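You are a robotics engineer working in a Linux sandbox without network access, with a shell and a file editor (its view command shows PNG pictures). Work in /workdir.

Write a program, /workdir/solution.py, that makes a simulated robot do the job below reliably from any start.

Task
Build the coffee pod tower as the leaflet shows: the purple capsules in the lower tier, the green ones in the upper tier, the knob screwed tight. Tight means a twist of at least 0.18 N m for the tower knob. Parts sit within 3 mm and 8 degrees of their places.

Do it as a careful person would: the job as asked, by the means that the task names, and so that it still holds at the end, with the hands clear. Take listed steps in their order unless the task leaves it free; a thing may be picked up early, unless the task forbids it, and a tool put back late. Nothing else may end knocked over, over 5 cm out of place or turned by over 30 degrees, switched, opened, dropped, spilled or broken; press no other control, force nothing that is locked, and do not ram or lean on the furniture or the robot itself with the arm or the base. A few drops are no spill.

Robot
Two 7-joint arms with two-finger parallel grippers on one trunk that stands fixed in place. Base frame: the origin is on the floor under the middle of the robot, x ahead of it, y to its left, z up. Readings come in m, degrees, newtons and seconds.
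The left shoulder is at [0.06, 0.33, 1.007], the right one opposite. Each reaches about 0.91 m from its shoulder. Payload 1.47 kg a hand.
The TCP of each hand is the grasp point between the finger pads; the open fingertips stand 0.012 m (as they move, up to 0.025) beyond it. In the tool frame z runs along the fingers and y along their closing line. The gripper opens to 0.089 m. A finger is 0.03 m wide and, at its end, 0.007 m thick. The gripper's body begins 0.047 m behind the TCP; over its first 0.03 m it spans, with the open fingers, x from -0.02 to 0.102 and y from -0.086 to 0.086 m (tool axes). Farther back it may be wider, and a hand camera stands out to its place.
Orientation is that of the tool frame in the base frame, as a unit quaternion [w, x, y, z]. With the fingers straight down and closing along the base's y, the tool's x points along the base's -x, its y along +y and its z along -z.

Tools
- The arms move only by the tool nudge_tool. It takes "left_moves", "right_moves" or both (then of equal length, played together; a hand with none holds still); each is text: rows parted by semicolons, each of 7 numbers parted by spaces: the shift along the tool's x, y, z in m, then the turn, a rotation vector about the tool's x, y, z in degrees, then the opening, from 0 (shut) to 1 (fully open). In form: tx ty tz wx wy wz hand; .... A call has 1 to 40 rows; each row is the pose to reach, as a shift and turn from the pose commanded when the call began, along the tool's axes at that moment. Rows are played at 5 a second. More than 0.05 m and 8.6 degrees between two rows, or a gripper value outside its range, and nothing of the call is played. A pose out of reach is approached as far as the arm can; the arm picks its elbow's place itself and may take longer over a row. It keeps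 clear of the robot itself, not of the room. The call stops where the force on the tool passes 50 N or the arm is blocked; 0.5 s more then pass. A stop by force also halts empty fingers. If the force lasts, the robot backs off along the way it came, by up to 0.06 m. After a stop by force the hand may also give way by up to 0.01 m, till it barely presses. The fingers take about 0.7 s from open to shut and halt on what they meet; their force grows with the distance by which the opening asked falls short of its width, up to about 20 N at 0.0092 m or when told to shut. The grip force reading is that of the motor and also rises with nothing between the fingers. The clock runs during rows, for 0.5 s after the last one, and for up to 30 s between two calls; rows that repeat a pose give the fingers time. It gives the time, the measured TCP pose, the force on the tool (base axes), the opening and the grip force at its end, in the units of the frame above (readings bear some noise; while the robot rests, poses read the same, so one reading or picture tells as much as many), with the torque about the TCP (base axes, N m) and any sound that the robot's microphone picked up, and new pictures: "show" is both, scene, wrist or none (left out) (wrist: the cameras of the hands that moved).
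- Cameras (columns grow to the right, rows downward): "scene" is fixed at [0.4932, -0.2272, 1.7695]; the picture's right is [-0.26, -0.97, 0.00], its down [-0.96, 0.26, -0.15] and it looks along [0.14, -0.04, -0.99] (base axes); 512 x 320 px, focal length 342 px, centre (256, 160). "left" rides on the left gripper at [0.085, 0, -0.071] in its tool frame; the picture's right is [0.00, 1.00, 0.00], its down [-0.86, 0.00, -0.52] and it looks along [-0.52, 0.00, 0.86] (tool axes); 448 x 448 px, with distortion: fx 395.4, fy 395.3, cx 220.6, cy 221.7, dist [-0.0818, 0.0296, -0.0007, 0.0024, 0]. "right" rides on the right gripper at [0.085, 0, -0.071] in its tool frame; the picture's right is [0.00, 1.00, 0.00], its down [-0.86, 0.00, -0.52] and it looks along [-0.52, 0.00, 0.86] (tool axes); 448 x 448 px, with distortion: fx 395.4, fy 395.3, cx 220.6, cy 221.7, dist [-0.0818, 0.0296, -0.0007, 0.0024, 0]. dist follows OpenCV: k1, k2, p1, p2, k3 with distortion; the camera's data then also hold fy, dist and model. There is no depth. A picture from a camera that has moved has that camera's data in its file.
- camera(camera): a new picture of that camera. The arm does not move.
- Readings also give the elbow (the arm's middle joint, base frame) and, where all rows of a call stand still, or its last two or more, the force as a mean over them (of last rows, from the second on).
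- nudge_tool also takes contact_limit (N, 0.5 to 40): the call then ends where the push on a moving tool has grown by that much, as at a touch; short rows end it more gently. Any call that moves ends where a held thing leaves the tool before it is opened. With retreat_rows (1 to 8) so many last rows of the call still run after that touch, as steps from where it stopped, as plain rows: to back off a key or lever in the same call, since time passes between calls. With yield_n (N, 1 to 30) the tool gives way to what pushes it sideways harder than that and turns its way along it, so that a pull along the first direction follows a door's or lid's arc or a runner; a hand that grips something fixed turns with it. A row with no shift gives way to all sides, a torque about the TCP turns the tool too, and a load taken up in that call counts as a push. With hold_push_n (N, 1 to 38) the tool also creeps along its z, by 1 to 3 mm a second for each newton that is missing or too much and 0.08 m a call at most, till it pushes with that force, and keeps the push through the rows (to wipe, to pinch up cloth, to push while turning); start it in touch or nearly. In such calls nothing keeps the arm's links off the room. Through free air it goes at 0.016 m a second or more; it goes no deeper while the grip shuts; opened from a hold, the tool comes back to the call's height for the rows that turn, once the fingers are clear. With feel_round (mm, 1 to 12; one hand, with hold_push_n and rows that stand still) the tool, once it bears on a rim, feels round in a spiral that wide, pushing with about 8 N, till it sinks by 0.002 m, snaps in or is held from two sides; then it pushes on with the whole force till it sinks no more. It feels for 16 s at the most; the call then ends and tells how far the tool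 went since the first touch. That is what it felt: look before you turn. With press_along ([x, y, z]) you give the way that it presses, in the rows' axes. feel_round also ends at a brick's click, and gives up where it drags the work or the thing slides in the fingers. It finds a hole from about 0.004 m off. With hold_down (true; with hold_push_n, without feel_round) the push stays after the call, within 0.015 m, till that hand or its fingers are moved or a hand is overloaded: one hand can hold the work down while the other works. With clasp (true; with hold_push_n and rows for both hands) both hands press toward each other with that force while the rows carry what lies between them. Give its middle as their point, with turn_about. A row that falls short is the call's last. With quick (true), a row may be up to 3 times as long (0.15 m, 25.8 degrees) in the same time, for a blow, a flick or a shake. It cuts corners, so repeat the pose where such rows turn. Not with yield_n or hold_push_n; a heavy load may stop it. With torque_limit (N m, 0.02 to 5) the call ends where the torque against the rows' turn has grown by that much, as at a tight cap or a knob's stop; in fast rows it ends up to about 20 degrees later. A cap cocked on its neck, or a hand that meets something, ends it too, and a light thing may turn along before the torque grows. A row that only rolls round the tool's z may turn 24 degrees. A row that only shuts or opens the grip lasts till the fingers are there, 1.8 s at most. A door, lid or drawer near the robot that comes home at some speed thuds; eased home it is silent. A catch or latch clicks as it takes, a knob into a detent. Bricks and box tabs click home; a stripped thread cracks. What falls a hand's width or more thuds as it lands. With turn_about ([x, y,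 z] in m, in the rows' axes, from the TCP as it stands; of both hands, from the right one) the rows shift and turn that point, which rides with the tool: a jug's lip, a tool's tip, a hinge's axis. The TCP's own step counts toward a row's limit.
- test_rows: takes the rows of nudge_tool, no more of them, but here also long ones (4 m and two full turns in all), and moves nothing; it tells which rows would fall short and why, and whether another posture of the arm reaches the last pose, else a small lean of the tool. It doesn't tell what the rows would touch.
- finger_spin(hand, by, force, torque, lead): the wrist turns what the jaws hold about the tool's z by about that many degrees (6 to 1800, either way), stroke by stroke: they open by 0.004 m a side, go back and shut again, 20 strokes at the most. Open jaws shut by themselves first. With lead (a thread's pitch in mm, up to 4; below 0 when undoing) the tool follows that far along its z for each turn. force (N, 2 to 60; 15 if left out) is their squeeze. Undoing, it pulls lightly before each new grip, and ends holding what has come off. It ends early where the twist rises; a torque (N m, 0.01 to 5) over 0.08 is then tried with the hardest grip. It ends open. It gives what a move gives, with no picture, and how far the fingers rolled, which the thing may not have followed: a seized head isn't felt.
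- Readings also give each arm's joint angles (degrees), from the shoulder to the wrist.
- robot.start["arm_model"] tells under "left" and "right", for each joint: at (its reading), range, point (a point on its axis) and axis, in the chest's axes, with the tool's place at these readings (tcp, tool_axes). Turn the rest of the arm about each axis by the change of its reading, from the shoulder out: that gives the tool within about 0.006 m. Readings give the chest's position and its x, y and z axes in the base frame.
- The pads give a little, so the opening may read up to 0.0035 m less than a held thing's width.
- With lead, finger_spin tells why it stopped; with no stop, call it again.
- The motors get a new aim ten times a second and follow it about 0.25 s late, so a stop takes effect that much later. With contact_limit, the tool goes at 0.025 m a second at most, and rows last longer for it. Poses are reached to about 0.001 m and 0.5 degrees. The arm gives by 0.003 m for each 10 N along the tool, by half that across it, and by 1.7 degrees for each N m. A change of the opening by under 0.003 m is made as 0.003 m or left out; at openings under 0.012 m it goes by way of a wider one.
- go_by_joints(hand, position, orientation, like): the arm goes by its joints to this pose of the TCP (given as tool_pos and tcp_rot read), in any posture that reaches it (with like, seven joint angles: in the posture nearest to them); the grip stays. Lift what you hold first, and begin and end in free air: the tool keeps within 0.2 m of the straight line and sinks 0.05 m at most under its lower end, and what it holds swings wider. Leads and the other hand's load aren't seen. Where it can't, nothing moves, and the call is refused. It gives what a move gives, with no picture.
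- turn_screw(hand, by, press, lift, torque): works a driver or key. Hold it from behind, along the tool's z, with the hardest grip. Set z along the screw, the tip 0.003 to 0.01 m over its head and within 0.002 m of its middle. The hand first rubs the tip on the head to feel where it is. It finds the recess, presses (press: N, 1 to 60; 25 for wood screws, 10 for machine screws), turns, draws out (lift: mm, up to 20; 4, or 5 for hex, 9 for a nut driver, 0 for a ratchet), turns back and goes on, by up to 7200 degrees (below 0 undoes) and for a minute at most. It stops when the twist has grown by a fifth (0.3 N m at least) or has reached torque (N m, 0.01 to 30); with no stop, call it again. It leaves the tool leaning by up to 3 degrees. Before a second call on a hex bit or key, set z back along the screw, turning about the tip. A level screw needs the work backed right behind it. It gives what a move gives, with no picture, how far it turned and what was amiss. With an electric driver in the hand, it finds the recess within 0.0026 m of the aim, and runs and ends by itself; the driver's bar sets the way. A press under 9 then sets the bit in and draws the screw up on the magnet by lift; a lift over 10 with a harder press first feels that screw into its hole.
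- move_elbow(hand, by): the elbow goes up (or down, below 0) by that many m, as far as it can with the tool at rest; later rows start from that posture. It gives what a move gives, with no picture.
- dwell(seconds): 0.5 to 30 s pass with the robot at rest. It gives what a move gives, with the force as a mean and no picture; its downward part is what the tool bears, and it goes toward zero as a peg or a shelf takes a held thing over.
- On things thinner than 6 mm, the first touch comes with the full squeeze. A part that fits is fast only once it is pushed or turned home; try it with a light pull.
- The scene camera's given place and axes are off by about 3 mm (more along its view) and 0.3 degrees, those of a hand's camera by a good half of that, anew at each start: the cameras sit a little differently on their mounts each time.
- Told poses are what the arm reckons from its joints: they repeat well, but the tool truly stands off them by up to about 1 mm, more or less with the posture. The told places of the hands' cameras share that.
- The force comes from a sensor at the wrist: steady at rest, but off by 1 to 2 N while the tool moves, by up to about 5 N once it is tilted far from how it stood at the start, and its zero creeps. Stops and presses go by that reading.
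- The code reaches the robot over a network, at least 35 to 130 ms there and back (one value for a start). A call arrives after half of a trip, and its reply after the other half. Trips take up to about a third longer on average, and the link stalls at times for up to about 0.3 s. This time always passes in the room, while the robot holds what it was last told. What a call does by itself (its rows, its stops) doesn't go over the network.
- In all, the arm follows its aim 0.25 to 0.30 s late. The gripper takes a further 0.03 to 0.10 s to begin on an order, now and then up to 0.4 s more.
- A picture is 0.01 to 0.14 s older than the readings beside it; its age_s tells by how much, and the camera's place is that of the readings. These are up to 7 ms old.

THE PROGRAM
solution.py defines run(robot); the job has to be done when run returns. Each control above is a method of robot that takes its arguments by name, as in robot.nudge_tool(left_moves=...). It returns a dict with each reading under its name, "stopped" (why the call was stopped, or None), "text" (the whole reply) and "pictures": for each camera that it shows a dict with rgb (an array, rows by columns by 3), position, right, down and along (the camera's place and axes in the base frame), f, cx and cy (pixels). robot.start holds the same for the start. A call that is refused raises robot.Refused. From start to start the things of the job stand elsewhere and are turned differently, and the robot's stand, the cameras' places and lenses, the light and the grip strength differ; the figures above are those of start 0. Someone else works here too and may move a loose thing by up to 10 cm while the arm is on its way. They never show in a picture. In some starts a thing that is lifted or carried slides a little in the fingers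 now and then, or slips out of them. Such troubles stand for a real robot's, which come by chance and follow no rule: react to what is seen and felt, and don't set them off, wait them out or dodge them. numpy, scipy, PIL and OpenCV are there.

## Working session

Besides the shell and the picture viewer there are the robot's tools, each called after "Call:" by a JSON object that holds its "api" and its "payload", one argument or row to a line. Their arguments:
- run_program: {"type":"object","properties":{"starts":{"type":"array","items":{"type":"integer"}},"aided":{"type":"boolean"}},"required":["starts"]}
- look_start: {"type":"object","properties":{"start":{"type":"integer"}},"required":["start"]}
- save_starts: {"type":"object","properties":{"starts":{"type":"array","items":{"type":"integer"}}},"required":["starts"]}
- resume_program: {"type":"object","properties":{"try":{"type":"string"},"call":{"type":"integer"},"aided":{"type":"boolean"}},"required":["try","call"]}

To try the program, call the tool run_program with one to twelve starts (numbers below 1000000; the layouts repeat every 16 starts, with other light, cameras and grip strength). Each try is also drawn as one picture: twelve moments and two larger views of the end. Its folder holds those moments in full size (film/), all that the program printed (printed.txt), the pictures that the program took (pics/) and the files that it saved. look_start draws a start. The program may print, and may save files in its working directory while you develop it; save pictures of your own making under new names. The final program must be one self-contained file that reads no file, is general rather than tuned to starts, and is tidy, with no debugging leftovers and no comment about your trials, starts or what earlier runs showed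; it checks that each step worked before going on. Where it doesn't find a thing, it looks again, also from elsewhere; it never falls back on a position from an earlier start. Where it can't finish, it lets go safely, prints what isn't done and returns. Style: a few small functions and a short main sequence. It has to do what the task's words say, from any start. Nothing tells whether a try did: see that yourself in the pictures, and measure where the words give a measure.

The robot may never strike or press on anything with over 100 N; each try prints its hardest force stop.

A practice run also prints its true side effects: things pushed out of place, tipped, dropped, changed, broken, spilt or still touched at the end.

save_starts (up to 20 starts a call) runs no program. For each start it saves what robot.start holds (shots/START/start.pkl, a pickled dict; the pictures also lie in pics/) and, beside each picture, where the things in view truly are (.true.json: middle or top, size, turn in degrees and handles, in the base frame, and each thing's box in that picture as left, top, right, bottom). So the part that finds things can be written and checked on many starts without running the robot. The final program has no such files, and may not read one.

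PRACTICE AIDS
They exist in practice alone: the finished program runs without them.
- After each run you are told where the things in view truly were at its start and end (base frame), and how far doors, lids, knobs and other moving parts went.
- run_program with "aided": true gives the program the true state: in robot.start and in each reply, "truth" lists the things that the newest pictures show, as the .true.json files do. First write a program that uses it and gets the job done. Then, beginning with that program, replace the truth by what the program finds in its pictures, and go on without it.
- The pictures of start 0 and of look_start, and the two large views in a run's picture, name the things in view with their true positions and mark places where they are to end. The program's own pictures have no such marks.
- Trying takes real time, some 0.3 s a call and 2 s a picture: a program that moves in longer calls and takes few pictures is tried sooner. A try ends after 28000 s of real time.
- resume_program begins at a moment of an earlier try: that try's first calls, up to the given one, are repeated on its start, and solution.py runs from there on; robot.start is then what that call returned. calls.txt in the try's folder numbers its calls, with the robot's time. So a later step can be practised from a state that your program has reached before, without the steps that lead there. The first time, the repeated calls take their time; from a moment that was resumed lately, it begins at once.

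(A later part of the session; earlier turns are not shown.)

Call:
{"api": "run_program", "payload": {
  "starts": [500,501,502,503,504,505,506,507,508,509,510,511]
}}

```text
start 500: the program ran to its end; ended at 769 s after 410 calls; force stops 0; side effects: none; picture: runs/042_start500/film.png
truly, at the start (base frame, m): pod tower base middle [0.693, -0.181, 0.799], turned 11.0 degrees; pod tier middle [0.609, 0.006, 0.755], turned 6.0 degrees; purple coffee capsule middle [0.481, 0.105, 0.762], turned -90.0 degrees; purple coffee capsule middle [0.481, -0.297, 0.762], turned 75.0 degrees; purple coffee capsule middle [0.454, -0.191, 0.762], turned 56.0 degrees; purple coffee capsule middle [0.514, -0.41, 0.762], turned 14.0 degrees; pod tier middle [0.662, -0.364, 0.755], turned -114.0 degrees; green coffee capsule middle [0.345, -0.239, 0.762], turned -102.0 degrees; green coffee capsule middle [0.372, 0.062, 0.762], turned 120.0 degrees; green coffee capsule middle [0.358, -0.128, 0.762], turned -122.0 degrees; green coffee capsule middle [0.37, -0.385, 0.762], turned 70.0 degrees; spacer sleeve middle [0.453, -0.388, 0.756], turned -90.0 degrees; tower knob middle [0.423, -0.043, 0.755], turned -39.0 degrees; label middle [0.561, 0.165, 0.815], turned -90.0 degrees; label feeder middle [0.596, 0.165, 0.777], turned -90.0 degrees
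truly, at the end (base frame, m): pod tower base middle [0.691, -0.18, 0.798], turned 6.0 degrees; pod tier middle [0.691, -0.18, 0.831], turned 6.0 degrees; purple coffee capsule middle [0.724, -0.141, 0.779], turned -92.0 degrees; purple coffee capsule middle [0.659, -0.221, 0.779], turned 69.0 degrees; purple coffee capsule middle [0.651, -0.147, 0.779], turned 55.0 degrees; pod tier middle [0.692, -0.181, 0.769], turned -85.0 degrees; green coffee capsule middle [0.651, -0.148, 0.841], turned -2.0 degrees; green coffee capsule middle [0.732, -0.214, 0.841], turned 111.0 degrees; green coffee capsule middle [0.724, -0.14, 0.841], turned 103.0 degrees; green coffee capsule middle [0.659, -0.22, 0.841], turned 112.0 degrees; spacer sleeve middle [0.692, -0.181, 0.8], turned -85.0 degrees; tower knob middle [0.691, -0.18, 0.867], turned 44.0 degrees; mailer right inner wall middle [0.503, 0.282, 0.741], turned to 0.0 degrees (shut 90.0, open 0.0); label middle [0.561, 0.165, 0.815], turned -90.0 degrees; label feeder middle [0.596, 0.165, 0.777], turned -90.0 degrees
truly, parts that move: mailer right inner wall turns from 90 (shut) to 0 (open) degrees: 0 at the start, 0 to 0 on the way, 0 at the end; mailer right back ear turns from 90 (shut) to 0 (open) degrees: 0 at the start, 0 to 0 on the way, 0 at the end; mailer right front ear turns from 90 (shut) to 0 (open) degrees: -0 at the start, -0 to -0 on the way, -0 at the end; mailer right outer wall turns from 90 (shut) to 0 (open) degrees: 0 at the start, 0 to 0 on the way, 0 at the end; mailer right wall top turns from 90 (shut) to 0 (open) degrees: 0 at the start, 0 to 0 on the way, 0 at the end; mailer right lid wing turns from 90 (shut) to 0 (open) degrees: 0 at the start, 0 to 0 on the way, 0 at the end; mailer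 front wall turns from 90 (shut) to 0 (open) degrees: 0 at the start, 0 to 0 on the way, 0 at the end
Held up: the hand met something on its way to the green capsule.
The tower is built and its knob is tight.

start 501: the program ran to its end; ended at 667 s after 382 calls; force stops 0; side effects: none; picture: runs/042_start501/film.png
truly, at the start (base frame, m): pod tower base middle [0.542, -0.203, 0.799], turned -103.0 degrees; pod tier middle [0.593, -0.007, 0.755], turned -117.0 degrees; purple coffee capsule middle [0.351, 0.033, 0.762], turned -90.0 degrees; purple coffee capsule middle [0.4, -0.38, 0.762], turned 99.0 degrees; purple coffee capsule middle [0.35, -0.093, 0.762], turned 87.0 degrees; purple coffee capsule middle [0.321, -0.406, 0.762], turned 96.0 degrees; pod tier middle [0.601, -0.379, 0.755], turned 104.0 degrees; green coffee capsule middle [0.433, -0.056, 0.762], turned 18.0 degrees; green coffee capsule middle [0.368, 0.132, 0.762], turned 73.0 degrees; green coffee capsule middle [0.374, -0.257, 0.762], turned 90.0 degrees; green coffee capsule middle [0.379, -0.178, 0.762], turned 117.0 degrees; spacer sleeve middle [0.319, -0.244, 0.756], turned -113.0 degrees; tower knob middle [0.654, -0.197, 0.755], turned 144.0 degrees; label middle [0.511, 0.165, 0.815], turned -90.0 degrees; label feeder middle [0.546, 0.165, 0.777], turned -90.0 degrees; mailer right inner wall middle [0.453, 0.282, 0.741], turned to 0.0 degrees (shut 90.0, open 0.0)
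truly, at the end (base frame, m): pod tower base middle [0.542, -0.203, 0.798], turned -110.0 degrees; pod tier middle [0.541, -0.203, 0.831], turned -110.0 degrees; purple coffee capsule middle [0.564, -0.249, 0.779], turned 170.0 degrees; purple coffee capsule middle [0.518, -0.155, 0.779], turned -168.0 degrees; purple coffee capsule middle [0.589, -0.18, 0.779], turned 74.0 degrees; purple coffee capsule middle [0.494, -0.225, 0.779], turned -78.0 degrees; pod tier middle [0.541, -0.203, 0.769], turned 70.0 degrees; green coffee capsule middle [0.564, -0.249, 0.841], turned 61.0 degrees; green coffee capsule middle [0.589, -0.18, 0.841], turned 69.0 degrees; green coffee capsule middle [0.495, -0.225, 0.841], turned 79.0 degrees; green coffee capsule middle [0.519, -0.155, 0.841], turned 129.0 degrees; tower knob middle [0.542, -0.203, 0.867], turned -101.0 degrees; mailer right front ear middle [0.353, 0.365, 0.741], turned to -0.0 degrees (shut 90.0, open 0.0); mailer right outer wall middle [0.453, 0.357, 0.741], turned to 0.0 degrees (shut 90.0, open 0.0); mailer middle [0.453, 0.495, 0.741], turned -90.0 degrees; mailer right wall top middle [0.453, 0.319, 0.741], turned to 0.0 degrees (shut 90.0, open 0.0)
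truly, parts that move: mailer right inner wall turns from 90 (shut) to 0 (open) degrees: 0 at the start, 0 to 0 on the way, 0 at the end; mailer right outer wall turns from 90 (shut) to 0 (open) degrees: 0 at the start, 0 to 0 on the way, 0 at the end; mailer right wall top turns from 90 (shut) to 0 (open) degrees: 0 at the start, 0 to 0 on the way, 0 at the end; mailer right front ear turns from 90 (shut) to 0 (open) degrees: -0 at the start, -0 to -0 on the way, -0 at the end; mailer front wall turns from 90 (shut) to 0 (open) degrees: 0 at the start, 0 to 0 on the way, 0 at the end
The tower is built and its knob is tight.

start 502: the program ran to its end; ended at 1069 s after 567 calls; force stops 0; side effects: none; picture: runs/042_start502/film.png
truly, at the start (base frame, m): pod tower base middle [0.721, -0.188, 0.799], turned -92.0 degrees; pod tier middle [0.792, -0.03, 0.755], turned -94.0 degrees; purple coffee capsule middle [0.561, -0.067, 0.762], turned 180.0 degrees; purple coffee capsule middle [0.493, -0.255, 0.762], turned -164.0 degrees; purple coffee capsule middle [0.569, 0.071, 0.762], turned 6.0 degrees; purple coffee capsule middle [0.506, -0.342, 0.762], turned -116.0 degrees; pod tier middle [0.777, -0.341, 0.755], turned -73.0 degrees; green coffee capsule middle [0.595, -0.412, 0.762], turned 76.0 degrees; green coffee capsule middle [0.826, -0.145, 0.762], turned 169.0 degrees; green coffee capsule middle [0.59, -0.282, 0.762], turned -65.0 degrees; green coffee capsule middle [0.634, -0.054, 0.762], turned 89.0 degrees; spacer sleeve middle [0.792, 0.117, 0.756], turned -44.0 degrees; tower knob middle [0.481, -0.097, 0.755], turned 63.0 degrees; label middle [0.66, 0.165, 0.815], turned -90.0 degrees; label feeder middle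 [0.696, 0.165, 0.777], turned -90.0 degrees; mailer right inner wall middle [0.603, 0.282, 0.741], turned to 0.0 degrees (shut 90.0, open 0.0)
truly, at the end (base frame, m): pod tier middle [0.792, -0.03, 0.755], turned -94.0 degrees; spacer sleeve middle [0.785, 0.106, 0.751], turned -43.0 degrees; tower knob middle [0.481, -0.097, 0.755], turned 63.0 degrees
truly, parts that move: mailer right inner wall turns from 90 (shut) to 0 (open) degrees: 0 at the start, 0 to 0 on the way, 0 at the end; mailer right outer wall turns from 90 (shut) to 0 (open) degrees: 0 at the start, 0 to 0 on the way, 0 at the end; mailer right wall top turns from 90 (shut) to 0 (open) degrees: 0 at the start, 0 to 0 on the way, 0 at the end; mailer right front ear turns from 90 (shut) to 0 (open) degrees: -0 at the start, -0 to -0 on the way, -0 at the end; mailer front wall turns from 90 (shut) to 0 (open) degrees: 0 at the start, 0 to 0 on the way, 0 at the end; mailer right lid wing turns from 90 (shut) to 0 (open) degrees: 0 at the start, 0 to 0 on the way, 0 at the end
Held up: stopped in row 4 (left hand): the held thing left the tool; the commanded pose is now the measured one.
Held up: neither hand can take the spacer.
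Held up: neither hand can take the spacer.
Held up: neither hand can take the spacer.
Held up: neither hand can take the spacer.
Held up: neither hand can take the spacer.
Held up: neither hand can take the spacer.
Held up: neither hand can take the spacer.
Held up: neither hand can take the spacer.
Held up: neither hand can take the spacer.
Not done: placing part 6 (spacer), placing part 7 (tier), placing part 8 (green capsule), placing part 9 (green capsule), placing part 10 (green capsule), placing part 11 (green capsule), placing part 12 (knob), tightening the knob.

start 503: the program ran to its end; ended at 758 s after 416 calls; force stops 0; side effects: none; picture: runs/042_start503/film.png
truly, at the start (base frame, m): pod tower base middle [0.628, -0.295, 0.799], turned 86.0 degrees; pod tier middle [0.616, -0.09, 0.755], turned -85.0 degrees; purple coffee capsule middle [0.392, -0.164, 0.762], turned 114.0 degrees; purple coffee capsule middle [0.368, -0.258, 0.762], turned 7.0 degrees; purple coffee capsule middle [0.345, -0.498, 0.762], turned -90.0 degrees; purple coffee capsule middle [0.385, -0.41, 0.762], turned -121.0 degrees; pod tier middle [0.634, -0.437, 0.755], turned -86.0 degrees; green coffee capsule middle [0.463, -0.288, 0.762], turned -175.0 degrees; green coffee capsule middle [0.49, -0.133, 0.762], turned 15.0 degrees; green coffee capsule middle [0.485, -0.534, 0.762], turned 52.0 degrees; green coffee capsule middle [0.376, -0.007, 0.762], turned 90.0 degrees; spacer sleeve middle [0.529, -0.299, 0.756], turned -96.0 degrees; tower knob middle [0.631, -0.539, 0.755], turned -23.0 degrees; label middle [0.51, 0.065, 0.815], turned -90.0 degrees; label feeder middle [0.546, 0.065, 0.777], turned -90.0 degrees; mailer right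 inner wall middle [0.453, 0.182, 0.741], turned to 0.0 degrees (shut 90.0, open 0.0)
truly, at the end (base frame, m): pod tower base middle [0.627, -0.294, 0.798], turned 86.0 degrees; pod tier middle [0.627, -0.294, 0.831], turned -92.0 degrees; purple coffee capsule middle [0.591, -0.256, 0.779], turned 78.0 degrees; purple coffee capsule middle [0.663, -0.332, 0.779], turned 119.0 degrees; purple coffee capsule middle [0.59, -0.329, 0.779], turned 101.0 degrees; purple coffee capsule middle [0.666, -0.258, 0.779], turned -50.0 degrees; pod tier middle [0.627, -0.294, 0.769], turned 178.0 degrees; green coffee capsule middle [0.665, -0.258, 0.841], turned -169.0 degrees; green coffee capsule middle [0.591, -0.257, 0.841], turned 62.0 degrees; green coffee capsule middle [0.589, -0.329, 0.841], turned 46.0 degrees; green coffee capsule middle [0.663, -0.332, 0.841], turned 88.0 degrees; spacer sleeve middle [0.627, -0.294, 0.8], turned -92.0 degrees; tower knob middle [0.627, -0.294, 0.867], turned -178.0 degrees; mailer back wall middle [0.554, 0.395, 0.741], turned to -0.0 degrees (shut 90.0, open 0.0); mailer right front ear middle [0.353, 0.265, 0.741], turned to -0.0 degrees (shut 90.0, open 0.0); mailer right outer wall middle [0.453, 0.257, 0.741], turned to 0.0 degrees (shut 90.0, open 0.0)
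truly, parts that move: mailer right inner wall turns from 90 (shut) to 0 (open) degrees: 0 at the start, 0 to 0 on the way, 0 at the end; mailer back wall turns from 90 (shut) to 0 (open) degrees: -0 at the start, -0 to -0 on the way, -0 at the end; mailer right outer wall turns from 90 (shut) to 0 (open) degrees: 0 at the start, 0 to 0 on the way, 0 at the end; mailer right front ear turns from 90 (shut) to 0 (open) degrees: -0 at the start, -0 to -0 on the way, -0 at the end; mailer front wall turns from 90 (shut) to 0 (open) degrees: 0 at the start, 0 to 0 on the way, 0 at the end
Held up: the fingers missed the purple capsule.
The tower is built and its knob is tight.

start 504: the program ran to its end; ended at 751 s after 391 calls; force stops 0; side effects: none; picture: runs/042_start504/film.png
truly, at the start (base frame, m): pod tower base middle [0.615, -0.2, 0.799], turned 110.0 degrees; pod tier middle [0.612, -0.019, 0.755], turned -2.0 degrees; purple coffee capsule middle [0.419, 0.109, 0.762], turned 139.0 degrees; purple coffee capsule middle [0.323, -0.263, 0.762], turned -8.0 degrees; purple coffee capsule middle [0.445, -0.046, 0.762], turned 103.0 degrees; purple coffee capsule middle [0.476, -0.316, 0.762], turned -92.0 degrees; pod tier middle [0.646, -0.364, 0.755], turned 81.0 degrees; green coffee capsule middle [0.504, -0.42, 0.762], turned -138.0 degrees; green coffee capsule middle [0.319, -0.096, 0.762], turned -41.0 degrees; green coffee capsule middle [0.4, -0.363, 0.762], turned -100.0 degrees; green coffee capsule middle [0.321, -0.36, 0.762], turned 144.0 degrees; spacer sleeve middle [0.476, -0.147, 0.756], turned 91.0 degrees; tower knob middle [0.405, -0.182, 0.755], turned 90.0 degrees; label middle [0.51, 0.165, 0.815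], turned -90.0 degrees; label feeder middle [0.546, 0.165, 0.777], turned -90.0 degrees; mailer right inner wall middle [0.453, 0.282, 0.741], turned to 0.0 degrees (shut 90.0, open 0.0)
truly, at the end (base frame, m): pod tower base middle [0.615, -0.2, 0.798], turned 109.0 degrees; pod tier middle [0.615, -0.199, 0.831], turned 19.0 degrees; purple coffee capsule middle [0.637, -0.153, 0.779], turned 166.0 degrees; purple coffee capsule middle [0.662, -0.222, 0.779], turned -38.0 degrees; purple coffee capsule middle [0.594, -0.246, 0.779], turned 97.0 degrees; purple coffee capsule middle [0.568, -0.175, 0.779], turned -90.0 degrees; pod tier middle [0.615, -0.199, 0.769], turned 109.0 degrees; green coffee capsule middle [0.637, -0.153, 0.841], turned -140.0 degrees; green coffee capsule middle [0.593, -0.245, 0.841], turned -115.0 degrees; green coffee capsule middle [0.568, -0.177, 0.841], turned -114.0 degrees; green coffee capsule middle [0.663, -0.222, 0.841], turned 110.0 degrees; spacer sleeve middle [0.615, -0.199, 0.8], turned 109.0 degrees; tower knob middle [0.615, -0.2, 0.867], turned -122.0 degrees; mailer right front ear middle [0.353, 0.365, 0.741], turned to -0.0 degrees (shut 90.0, open 0.0); mailer right outer wall middle [0.453, 0.357, 0.741], turned to 0.0 degrees (shut 90.0, open 0.0); mailer front wall middle [0.352, 0.495, 0.741], turned to 0.0 degrees (shut 90.0, open 0.0)
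truly, parts that move: mailer right inner wall turns from 90 (shut) to 0 (open) degrees: 0 at the start, 0 to 0 on the way, 0 at the end; mailer right outer wall turns from 90 (shut) to 0 (open) degrees: 0 at the start, 0 to 0 on the way, 0 at the end; mailer right wall top turns from 90 (shut) to 0 (open) degrees: 0 at the start, 0 to 0 on the way, 0 at the end; mailer right front ear turns from 90 (shut) to 0 (open) degrees: -0 at the start, -0 to -0 on the way, -0 at the end; mailer front wall turns from 90 (shut) to 0 (open) degrees: 0 at the start, 0 to 0 on the way, 0 at the end
Held up: the purple capsule is no longer where it was.
The tower is built and its knob is tight.

start 505: the program ran to its end; ended at 637 s after 339 calls; force stops 0; side effects: none; picture: runs/042_start505/film.png
truly, at the start (base frame, m): pod tower base middle [0.644, -0.183, 0.799], turned -90.0 degrees; pod tier middle [0.68, -0.017, 0.755], turned 44.0 degrees; purple coffee capsule middle [0.434, -0.038, 0.762], turned -73.0 degrees; purple coffee capsule middle [0.469, -0.34, 0.762], turned -136.0 degrees; purple coffee capsule middle [0.62, -0.306, 0.762], turned -96.0 degrees; purple coffee capsule middle [0.793, -0.182, 0.762], turned -1.0 degrees; pod tier middle [0.736, -0.367, 0.755], turned -102.0 degrees; green coffee capsule middle [0.428, -0.256, 0.762], turned -95.0 degrees; green coffee capsule middle [0.524, 0.069, 0.762], turned 28.0 degrees; green coffee capsule middle [0.589, -0.39, 0.762], turned 160.0 degrees; green coffee capsule middle [0.51, -0.189, 0.762], turned -13.0 degrees; spacer sleeve middle [0.411, 0.037, 0.756], turned 173.0 degrees; tower knob middle [0.506, -0.119, 0.755], turned -103.0 degrees; label middle [0.61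, 0.165, 0.815], turned -90.0 degrees
truly, at the end (base frame, m): pod tower base middle [0.643, -0.184, 0.798], turned -87.0 degrees; pod tier middle [0.643, -0.184, 0.769], turned 3.0 degrees; purple coffee capsule middle [0.682, -0.219, 0.779], turned -33.0 degrees; purple coffee capsule middle [0.678, -0.146, 0.779], turned -89.0 degrees; purple coffee capsule middle [0.604, -0.148, 0.779], turned -28.0 degrees; pod tier middle [0.643, -0.184, 0.831], turned -84.0 degrees; green coffee capsule middle [0.682, -0.216, 0.841], turned -171.0 degrees; green coffee capsule middle [0.675, -0.142, 0.841], turned -10.0 degrees; green coffee capsule middle [0.611, -0.224, 0.841], turned 136.0 degrees; green coffee capsule middle [0.603, -0.151, 0.841], turned -67.0 degrees; spacer sleeve middle [0.643, -0.184, 0.8], turned -174.0 degrees; tower knob middle [0.643, -0.184, 0.867], turned -141.0 degrees; mailer right outer wall middle [0.553, 0.357, 0.741], turned to 0.0 degrees (shut 90.0, open 0.0); mailer right wall top middle [0.553, 0.319, 0.741], turned to 0.0 degrees (shut 90.0, open 0.0); mailer right inner wall middle [0.553, 0.282, 0.741], turned to 0.0 degrees (shut 90.0, open 0.0); label middle [0.61, 0.165, 0.815], turned -90.0 degrees
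truly, parts that move: mailer right outer wall turns from 90 (shut) to 0 (open) degrees: 0 at the start, 0 to 0 on the way, 0 at the end; mailer right wall top turns from 90 (shut) to 0 (open) degrees: 0 at the start, 0 to 0 on the way, 0 at the end; mailer right inner wall turns from 90 (shut) to 0 (open) degrees: 0 at the start, 0 to 0 on the way, 0 at the end; mailer right front ear turns from 90 (shut) to 0 (open) degrees: -0 at the start, -0 to -0 on the way, -0 at the end
The tower is built and its knob is tight.

start 506: the program ran to its end; ended at 1234 s after 668 calls; force stops 0; side effects: none; picture: runs/042_start506/film.png
truly, at the start (base frame, m): pod tower base middle [0.529, -0.21, 0.799], turned 9.0 degrees; pod tier middle [0.679, -0.039, 0.755], turned -168.0 degrees; purple coffee capsule middle [0.545, -0.03, 0.762], turned -27.0 degrees; purple coffee capsule middle [0.53, -0.345, 0.762], turned -43.0 degrees; purple coffee capsule middle [0.439, -0.019, 0.762], turned -169.0 degrees; purple coffee capsule middle [0.396, -0.464, 0.762], turned -130.0 degrees; pod tier middle [0.673, -0.428, 0.755], turned 46.0 degrees; green coffee capsule middle [0.385, -0.302, 0.762], turned -52.0 degrees; green coffee capsule middle [0.408, -0.15, 0.762], turned -86.0 degrees; green coffee capsule middle [0.477, -0.438, 0.762], turned -6.0 degrees; green coffee capsule middle [0.442, 0.062, 0.762], turned 131.0 degrees; spacer sleeve middle [0.375, 0.051, 0.756], turned -83.0 degrees; tower knob middle [0.458, -0.318, 0.755], turned -94.0 degrees; label middle [0.56, 0.115, 0.815], turned -90.0 degrees; label feeder middle [0.596, 0.115, 0.777], turned -90.0 degrees
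truly, at the end (base frame, m): pod tower base middle [0.529, -0.21, 0.798], turned 9.0 degrees; pod tier middle [0.529, -0.21, 0.769], turned -171.0 degrees; purple coffee capsule middle [0.487, -0.179, 0.779], turned -32.0 degrees; purple coffee capsule middle [0.561, -0.167, 0.779], turned -41.0 degrees; pod tier middle [0.529, -0.21, 0.831], turned 9.0 degrees; green coffee capsule middle [0.487, -0.179, 0.841], turned -47.0 degrees; green coffee capsule middle [0.56, -0.168, 0.841], turned -137.0 degrees; green coffee capsule middle [0.498, -0.252, 0.841], turned -5.0 degrees; green coffee capsule middle [0.517, 0.092, 0.762], turned -154.0 degrees; spacer sleeve middle [0.529, -0.21, 0.8], turned -82.0 degrees; tower knob middle [0.458, -0.318, 0.755], turned -94.0 degrees; mailer right outer wall middle [0.503, 0.307, 0.741], turned to 0.0 degrees (shut 90.0, open 0.0); mailer right wall top middle [0.503, 0.269, 0.741], turned to 0.0 degrees (shut 90.0, open 0.0); mailer back wall middle [0.604, 0.445, 0.741], turned to -0.0 degrees (shut 90.0, open 0.0); mailer right inner wall middle [0.503, 0.232, 0.741], turned to 0.0 degrees (shut 90.0, open 0.0); mailer right back ear middle [0.603, 0.315, 0.741], turned to 0.0 degrees (shut 90.0, open 0.0)
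truly, parts that move: mailer right inner wall turns from 90 (shut) to 0 (open) degrees: 0 at the start, 0 to 0 on the way, 0 at the end; mailer right outer wall turns from 90 (shut) to 0 (open) degrees: 0 at the start, 0 to 0 on the way, 0 at the end; mailer right front ear turns from 90 (shut) to 0 (open) degrees: -0 at the start, -0 to -0 on the way, -0 at the end; mailer right wall top turns from 90 (shut) to 0 (open) degrees: 0 at the start, 0 to 0 on the way, 0 at the end; mailer front wall turns from 90 (shut) to 0 (open) degrees: 0 at the start, 0 to 0 on the way, 0 at the end; mailer back wall turns from 90 (shut) to 0 (open) degrees: -0 at the start, -0 to -0 on the way, -0 at the end; mailer right back ear turns from 90 (shut) to 0 (open) degrees: 0 at the start, 0 to 0 on the way, 0 at the end
Held up: stopped in row 6 (right hand): the held thing left the tool; the commanded pose is now the measured one.
Held up: the green capsule is no longer where it was.
Held up: no green capsule is to be seen.
Held up: neither hand can take the green capsule.
Held up: no green capsule is to be seen.
Held up: no green capsule is to be seen.
Held up: the green capsule is no longer where it was.
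Held up: no green capsule is to be seen.
Held up: no green capsule is to be seen.
Held up: no green capsule is to be seen.
Not done: placing part 11 (green capsule), placing part 12 (knob), tightening the knob.

start 507: the program ran to its end; ended at 868 s after 475 calls; force stops 0; side effects: none; picture: runs/042_start507/film.png
truly, at the start (base frame, m): pod tower base middle [0.622, -0.208, 0.799], turned -122.0 degrees; pod tier middle [0.636, -0.035, 0.755], turned -167.0 degrees; purple coffee capsule middle [0.424, -0.062, 0.762], turned 179.0 degrees; purple coffee capsule middle [0.783, -0.266, 0.762], turned -166.0 degrees; purple coffee capsule middle [0.508, -0.038, 0.762], turned -57.0 degrees; purple coffee capsule middle [0.411, -0.151, 0.762], turned 101.0 degrees; pod tier middle [0.731, -0.387, 0.755], turned -83.0 degrees; green coffee capsule middle [0.488, -0.163, 0.762], turned -163.0 degrees; green coffee capsule middle [0.759, -0.087, 0.762], turned -132.0 degrees; green coffee capsule middle [0.615, -0.351, 0.762], turned -84.0 degrees; green coffee capsule middle [0.455, 0.057, 0.762], turned 164.0 degrees; spacer sleeve middle [0.508, -0.364, 0.756], turned 79.0 degrees; tower knob middle [0.444, -0.321, 0.755], turned 154.0 degrees; label middle [0.61, 0.165, 0.815], turned -90.0 degrees; label feeder middle [0.646, 0.165, 0.777], turned -90.0 degrees
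truly, at the end (base frame, m): pod tower base middle [0.622, -0.207, 0.798], turned -123.0 degrees; pod tier middle [0.622, -0.207, 0.769], turned 147.0 degrees; purple coffee capsule middle [0.634, -0.258, 0.779], turned 177.0 degrees; purple coffee capsule middle [0.674, -0.195, 0.779], turned -164.0 degrees; purple coffee capsule middle [0.612, -0.156, 0.779], turned -86.0 degrees; purple coffee capsule middle [0.572, -0.218, 0.779], turned -1.0 degrees; pod tier middle [0.622, -0.207, 0.831], turned -123.0 degrees; green coffee capsule middle [0.673, -0.195, 0.841], turned -127.0 degrees; green coffee capsule middle [0.572, -0.217, 0.841], turned -121.0 degrees; green coffee capsule middle [0.611, -0.156, 0.841], turned -6.0 degrees; green coffee capsule middle [0.634, -0.258, 0.841], turned 155.0 degrees; tower knob middle [0.622, -0.207, 0.867], turned -98.0 degrees; mailer right front ear middle [0.453, 0.365, 0.741], turned to -0.0 degrees (shut 90.0, open 0.0); mailer front wall middle [0.452, 0.495, 0.741], turned to 0.0 degrees (shut 90.0, open 0.0); mailer right outer wall middle [0.553, 0.357, 0.741], turned to 0.0 degrees (shut 90.0, open 0.0); mailer middle [0.553, 0.495, 0.741], turned -90.0 degrees
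truly, parts that move: mailer right front ear turns from 90 (shut) to 0 (open) degrees: -0 at the start, -0 to -0 on the way, -0 at the end; mailer front wall turns from 90 (shut) to 0 (open) degrees: 0 at the start, 0 to 0 on the way, 0 at the end; mailer right outer wall turns from 90 (shut) to 0 (open) degrees: 0 at the start, 0 to 0 on the way, 0 at the end; mailer right inner wall turns from 90 (shut) to 0 (open) degrees: 0 at the start, 0 to 0 on the way, 0 at the end
Held up: the purple capsule is no longer where it was.
Held up: stopped in row 7 (right hand): the held thing left the tool; the commanded pose is now the measured one.
The tower is built and its knob is tight.

start 508: the program ran to its end; ended at 766 s after 427 calls; force stops 0; side effects: none; picture: runs/042_start508/film.png
truly, at the start (base frame, m): pod tower base middle [0.566, -0.246, 0.799], turned -88.0 degrees; pod tier middle [0.704, -0.071, 0.755], turned -11.0 degrees; purple coffee capsule middle [0.532, -0.017, 0.762], turned 4.0 degrees; purple coffee capsule middle [0.45, -0.146, 0.762], turned 59.0 degrees; purple coffee capsule middle [0.347, -0.255, 0.762], turned -84.0 degrees; purple coffee capsule middle [0.543, -0.365, 0.762], turned 71.0 degrees; pod tier middle [0.696, -0.384, 0.755], turned -89.0 degrees; green coffee capsule middle [0.451, -0.371, 0.762], turned -26.0 degrees; green coffee capsule middle [0.744, -0.203, 0.762], turned 132.0 degrees; green coffee capsule middle [0.527, -0.468, 0.762], turned 178.0 degrees; green coffee capsule middle [0.4, 0.064, 0.762], turned 19.0 degrees; spacer sleeve middle [0.372, -0.127, 0.756], turned 135.0 degrees; tower knob middle [0.398, -0.447, 0.755], turned 35.0 degrees; label middle [0.561,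 0.115, 0.815], turned -90.0 degrees; label feeder middle [0.596, 0.115, 0.777], turned -90.0 degrees
truly, at the end (base frame, m): pod tower base middle [0.564, -0.246, 0.798], turned -88.0 degrees; pod tier middle [0.564, -0.246, 0.831], turned 3.0 degrees; purple coffee capsule middle [0.604, -0.283, 0.779], turned 30.0 degrees; purple coffee capsule middle [0.526, -0.21, 0.779], turned 58.0 degrees; purple coffee capsule middle [0.53, -0.285, 0.779], turned -173.0 degrees; purple coffee capsule middle [0.6, -0.208, 0.779], turned 134.0 degrees; pod tier middle [0.565, -0.246, 0.769], turned -88.0 degrees; green coffee capsule middle [0.528, -0.285, 0.841], turned 71.0 degrees; green coffee capsule middle [0.597, -0.207, 0.841], turned 27.0 degrees; spacer sleeve middle [0.564, -0.246, 0.8], turned 93.0 degrees; mailer front wall middle [0.402, 0.445, 0.741], turned to 0.0 degrees (shut 90.0, open 0.0); mailer right front ear middle [0.403, 0.315, 0.741], turned to -0.0 degrees (shut 90.0, open 0.0); mailer middle [0.503, 0.445, 0.741], turned -90.0 degrees; mailer right outer wall middle [0.503, 0.307, 0.741], turned to 0.0 degrees (shut 90.0, open 0.0); mailer right wall top middle [0.503, 0.269, 0.741], turned to 0.0 degrees (shut 90.0, open 0.0); mailer back wall middle [0.604, 0.445, 0.741], turned to -0.0 degrees (shut 90.0, open 0.0)
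truly, parts that move: mailer front wall turns from 90 (shut) to 0 (open) degrees: 0 at the start, 0 to 0 on the way, 0 at the end; mailer right inner wall turns from 90 (shut) to 0 (open) degrees: 0 at the start, 0 to 0 on the way, 0 at the end; mailer back wall turns from 90 (shut) to 0 (open) degrees: -0 at the start, -0 to -0 on the way, -0 at the end; mailer right front ear turns from 90 (shut) to 0 (open) degrees: -0 at the start, -0 to -0 on the way, -0 at the end; mailer right outer wall turns from 90 (shut) to 0 (open) degrees: 0 at the start, 0 to 0 on the way, 0 at the end; mailer right wall top turns from 90 (shut) to 0 (open) degrees: 0 at the start, 0 to 0 on the way, 0 at the end
Held up: the tier is no longer where it was.
The tower is built and its knob is tight.

start 509: the program ran to its end; ended at 628 s after 331 calls; force stops 0; side effects: none; picture: runs/042_start509/film.png
truly, at the start (base frame, m): pod tower base middle [0.608, -0.148, 0.799], turned -94.0 degrees; pod tier middle [0.649, 0.007, 0.755], turned -1.0 degrees; purple coffee capsule middle [0.39, -0.147, 0.762], turned 67.0 degrees; purple coffee capsule middle [0.494, -0.165, 0.762], turned 69.0 degrees; purple coffee capsule middle [0.478, -0.086, 0.762], turned -5.0 degrees; purple coffee capsule middle [0.368, -0.384, 0.762], turned -146.0 degrees; pod tier middle [0.682, -0.349, 0.755], turned 48.0 degrees; green coffee capsule middle [0.479, -0.291, 0.762], turned -92.0 degrees; green coffee capsule middle [0.465, 0.076, 0.762], turned 99.0 degrees; green coffee capsule middle [0.518, -0.41, 0.762], turned -106.0 degrees; green coffee capsule middle [0.721, -0.142, 0.762], turned 84.0 degrees; spacer sleeve middle [0.547, 0.035, 0.756], turned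 -33.0 degrees; tower knob middle [0.474, -0.006, 0.755], turned -93.0 degrees; label middle [0.56, 0.165, 0.815], turned -90.0 degrees
truly, at the end (base frame, m): pod tower base middle [0.609, -0.149, 0.798], turned -101.0 degrees; pod tier middle [0.609, -0.148, 0.769], turned -11.0 degrees; purple coffee capsule middle [0.566, -0.178, 0.779], turned 61.0 degrees; purple coffee capsule middle [0.654, -0.118, 0.779], turned 57.0 degrees; purple coffee capsule middle [0.581, -0.104, 0.779], turned 4.0 degrees; pod tier middle [0.609, -0.149, 0.831], turned 79.0 degrees; green coffee capsule middle [0.638, -0.191, 0.841], turned 24.0 degrees; green coffee capsule middle [0.581, -0.106, 0.841], turned 56.0 degrees; spacer sleeve middle [0.609, -0.149, 0.8], turned -11.0 degrees; tower knob middle [0.609, -0.149, 0.867], turned -134.0 degrees; mailer right front ear middle [0.403, 0.365, 0.741], turned to -0.0 degrees (shut 90.0, open 0.0); mailer right outer wall middle [0.503, 0.357, 0.741], turned to 0.0 degrees (shut 90.0, open 0.0); mailer right wall top middle [0.503, 0.319, 0.741], turned to 0.0 degrees (shut 90.0, open 0.0); mailer right inner wall middle [0.503, 0.282, 0.741], turned to 0.0 degrees (shut 90.0, open 0.0); mailer right back ear middle [0.603, 0.365, 0.741], turned to 0.0 degrees (shut 90.0, open 0.0); label middle [0.56, 0.165, 0.815], turned -90.0 degrees
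truly, parts that move: mailer right front ear turns from 90 (shut) to 0 (open) degrees: -0 at the start, -0 to -0 on the way, -0 at the end; mailer right outer wall turns from 90 (shut) to 0 (open) degrees: 0 at the start, 0 to 0 on the way, 0 at the end; mailer right wall top turns from 90 (shut) to 0 (open) degrees: 0 at the start, 0 to 0 on the way, 0 at the end; mailer right inner wall turns from 90 (shut) to 0 (open) degrees: 0 at the start, 0 to 0 on the way, 0 at the end; mailer right back ear turns from 90 (shut) to 0 (open) degrees: 0 at the start, 0 to 0 on the way, 0 at the end
The tower is built and its knob is tight.

start 510: the program ran to its end; ended at 659 s after 348 calls; force stops 0; side effects: none; picture: runs/042_start510/film.png
truly, at the start (base frame, m): pod tower base middle [0.653, -0.269, 0.799], turned 141.0 degrees; pod tier middle [0.665, -0.1, 0.755], turned -82.0 degrees; purple coffee capsule middle [0.437, 0.033, 0.762], turned -173.0 degrees; purple coffee capsule middle [0.461, -0.368, 0.762], turned -25.0 degrees; purple coffee capsule middle [0.527, -0.276, 0.762], turned -6.0 degrees; purple coffee capsule middle [0.442, -0.284, 0.762], turned -85.0 degrees; pod tier middle [0.636, -0.478, 0.755], turned -89.0 degrees; green coffee capsule middle [0.385, -0.461, 0.762], turned -168.0 degrees; green coffee capsule middle [0.501, -0.086, 0.762], turned -148.0 degrees; green coffee capsule middle [0.477, -0.492, 0.762], turned 3.0 degrees; green coffee capsule middle [0.465, -0.194, 0.762], turned -168.0 degrees; spacer sleeve middle [0.365, -0.287, 0.756], turned 113.0 degrees; tower knob middle [0.39, -0.075, 0.755], turned 24.0 degrees; label middle [0.56, 0.065, 0.815], turned -90.0 degrees
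truly, at the end (base frame, m): pod tower base middle [0.652, -0.268, 0.798], turned 141.0 degrees; pod tier middle [0.652, -0.268, 0.769], turned -129.0 degrees; purple coffee capsule middle [0.659, -0.321, 0.779], turned -113.0 degrees; purple coffee capsule middle [0.601, -0.273, 0.779], turned -47.0 degrees; purple coffee capsule middle [0.704, -0.263, 0.779], turned -11.0 degrees; purple coffee capsule middle [0.648, -0.216, 0.779], turned -37.0 degrees; pod tier middle [0.652, -0.268, 0.831], turned -129.0 degrees; green coffee capsule middle [0.658, -0.32, 0.841], turned -179.0 degrees; green coffee capsule middle [0.647, -0.217, 0.841], turned -92.0 degrees; green coffee capsule middle [0.704, -0.262, 0.841], turned -179.0 degrees; spacer sleeve middle [0.652, -0.268, 0.8], turned 141.0 degrees; tower knob middle [0.652, -0.268, 0.867], turned -103.0 degrees; mailer front wall middle [0.402, 0.395, 0.741], turned to 0.0 degrees (shut 90.0, open 0.0); mailer middle [0.503, 0.395, 0.741], turned -90.0 degrees; mailer right front ear middle [0.403, 0.265, 0.741], turned to -0.0 degrees (shut 90.0, open 0.0); mailer right outer wall middle [0.503, 0.257, 0.741], turned to 0.0 degrees (shut 90.0, open 0.0)
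truly, parts that move: mailer right front ear turns from 90 (shut) to 0 (open) degrees: -0 at the start, -0 to -0 on the way, -0 at the end; mailer right outer wall turns from 90 (shut) to 0 (open) degrees: 0 at the start, 0 to 0 on the way, 0 at the end; mailer front wall turns from 90 (shut) to 0 (open) degrees: 0 at the start, 0 to 0 on the way, 0 at the end; mailer right inner wall turns from 90 (shut) to 0 (open) degrees: 0 at the start, 0 to 0 on the way, 0 at the end
The tower is built and its knob is tight.

start 511: the program ran to its end; ended at 599 s after 341 calls; force stops 0; side effects: none; picture: runs/042_start511/film.png
truly, at the start (base frame, m): pod tower base middle [0.686, -0.176, 0.799], turned 76.0 degrees; pod tier middle [0.682, 0.022, 0.755], turned -87.0 degrees; purple coffee capsule middle [0.487, -0.006, 0.762], turned -90.0 degrees; purple coffee capsule middle [0.397, -0.245, 0.762], turned -112.0 degrees; purple coffee capsule middle [0.411, -0.168, 0.762], turned -178.0 degrees; purple coffee capsule middle [0.449, -0.091, 0.762], turned -12.0 degrees; pod tier middle [0.741, -0.33, 0.755], turned 8.0 degrees; green coffee capsule middle [0.43, -0.387, 0.762], turned -69.0 degrees; green coffee capsule middle [0.473, 0.062, 0.762], turned 92.0 degrees; green coffee capsule middle [0.608, -0.354, 0.762], turned 122.0 degrees; green coffee capsule middle [0.54, -0.216, 0.762], turned -80.0 degrees; spacer sleeve middle [0.573, -0.059, 0.756], turned 154.0 degrees; tower knob middle [0.523, -0.145, 0.755], turned -105.0 degrees
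truly, at the end (base frame, m): pod tower base middle [0.686, -0.176, 0.798], turned 74.0 degrees; pod tier middle [0.687, -0.176, 0.831], turned -105.0 degrees; purple coffee capsule middle [0.642, -0.202, 0.779], turned -121.0 degrees; purple coffee capsule middle [0.733, -0.15, 0.779], turned -155.0 degrees; purple coffee capsule middle [0.714, -0.22, 0.779], turned -111.0 degrees; purple coffee capsule middle [0.662, -0.13, 0.779], turned -3.0 degrees; pod tier middle [0.687, -0.175, 0.769], turned 75.0 degrees; green coffee capsule middle [0.713, -0.221, 0.841], turned -23.0 degrees; green coffee capsule middle [0.641, -0.2, 0.841], turned 98.0 degrees; green coffee capsule middle [0.66, -0.13, 0.841], turned 107.0 degrees; green coffee capsule middle [0.733, -0.149, 0.841], turned -102.0 degrees; spacer sleeve middle [0.687, -0.175, 0.8], turned 165.0 degrees; tower knob middle [0.686, -0.176, 0.867], turned -126.0 degrees; mailer right outer wall middle [0.553, 0.357, 0.741], turned to 0.0 degrees (shut 90.0, open 0.0); mailer right wall top middle [0.553, 0.319, 0.741], turned to 0.0 degrees (shut 90.0, open 0.0); mailer right inner wall middle [0.553, 0.282, 0.741], turned to 0.0 degrees (shut 90.0, open 0.0)
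truly, parts that move: mailer right outer wall turns from 90 (shut) to 0 (open) degrees: 0 at the start, 0 to 0 on the way, 0 at the end; mailer right wall top turns from 90 (shut) to 0 (open) degrees: 0 at the start, 0 to 0 on the way, 0 at the end; mailer right inner wall turns from 90 (shut) to 0 (open) degrees: 0 at the start, 0 to 0 on the way, 0 at the end; mailer right front ear turns from 90 (shut) to 0 (open) degrees: -0 at the start, -0 to -0 on the way, -0 at the end
The tower is built and its knob is tight.
```

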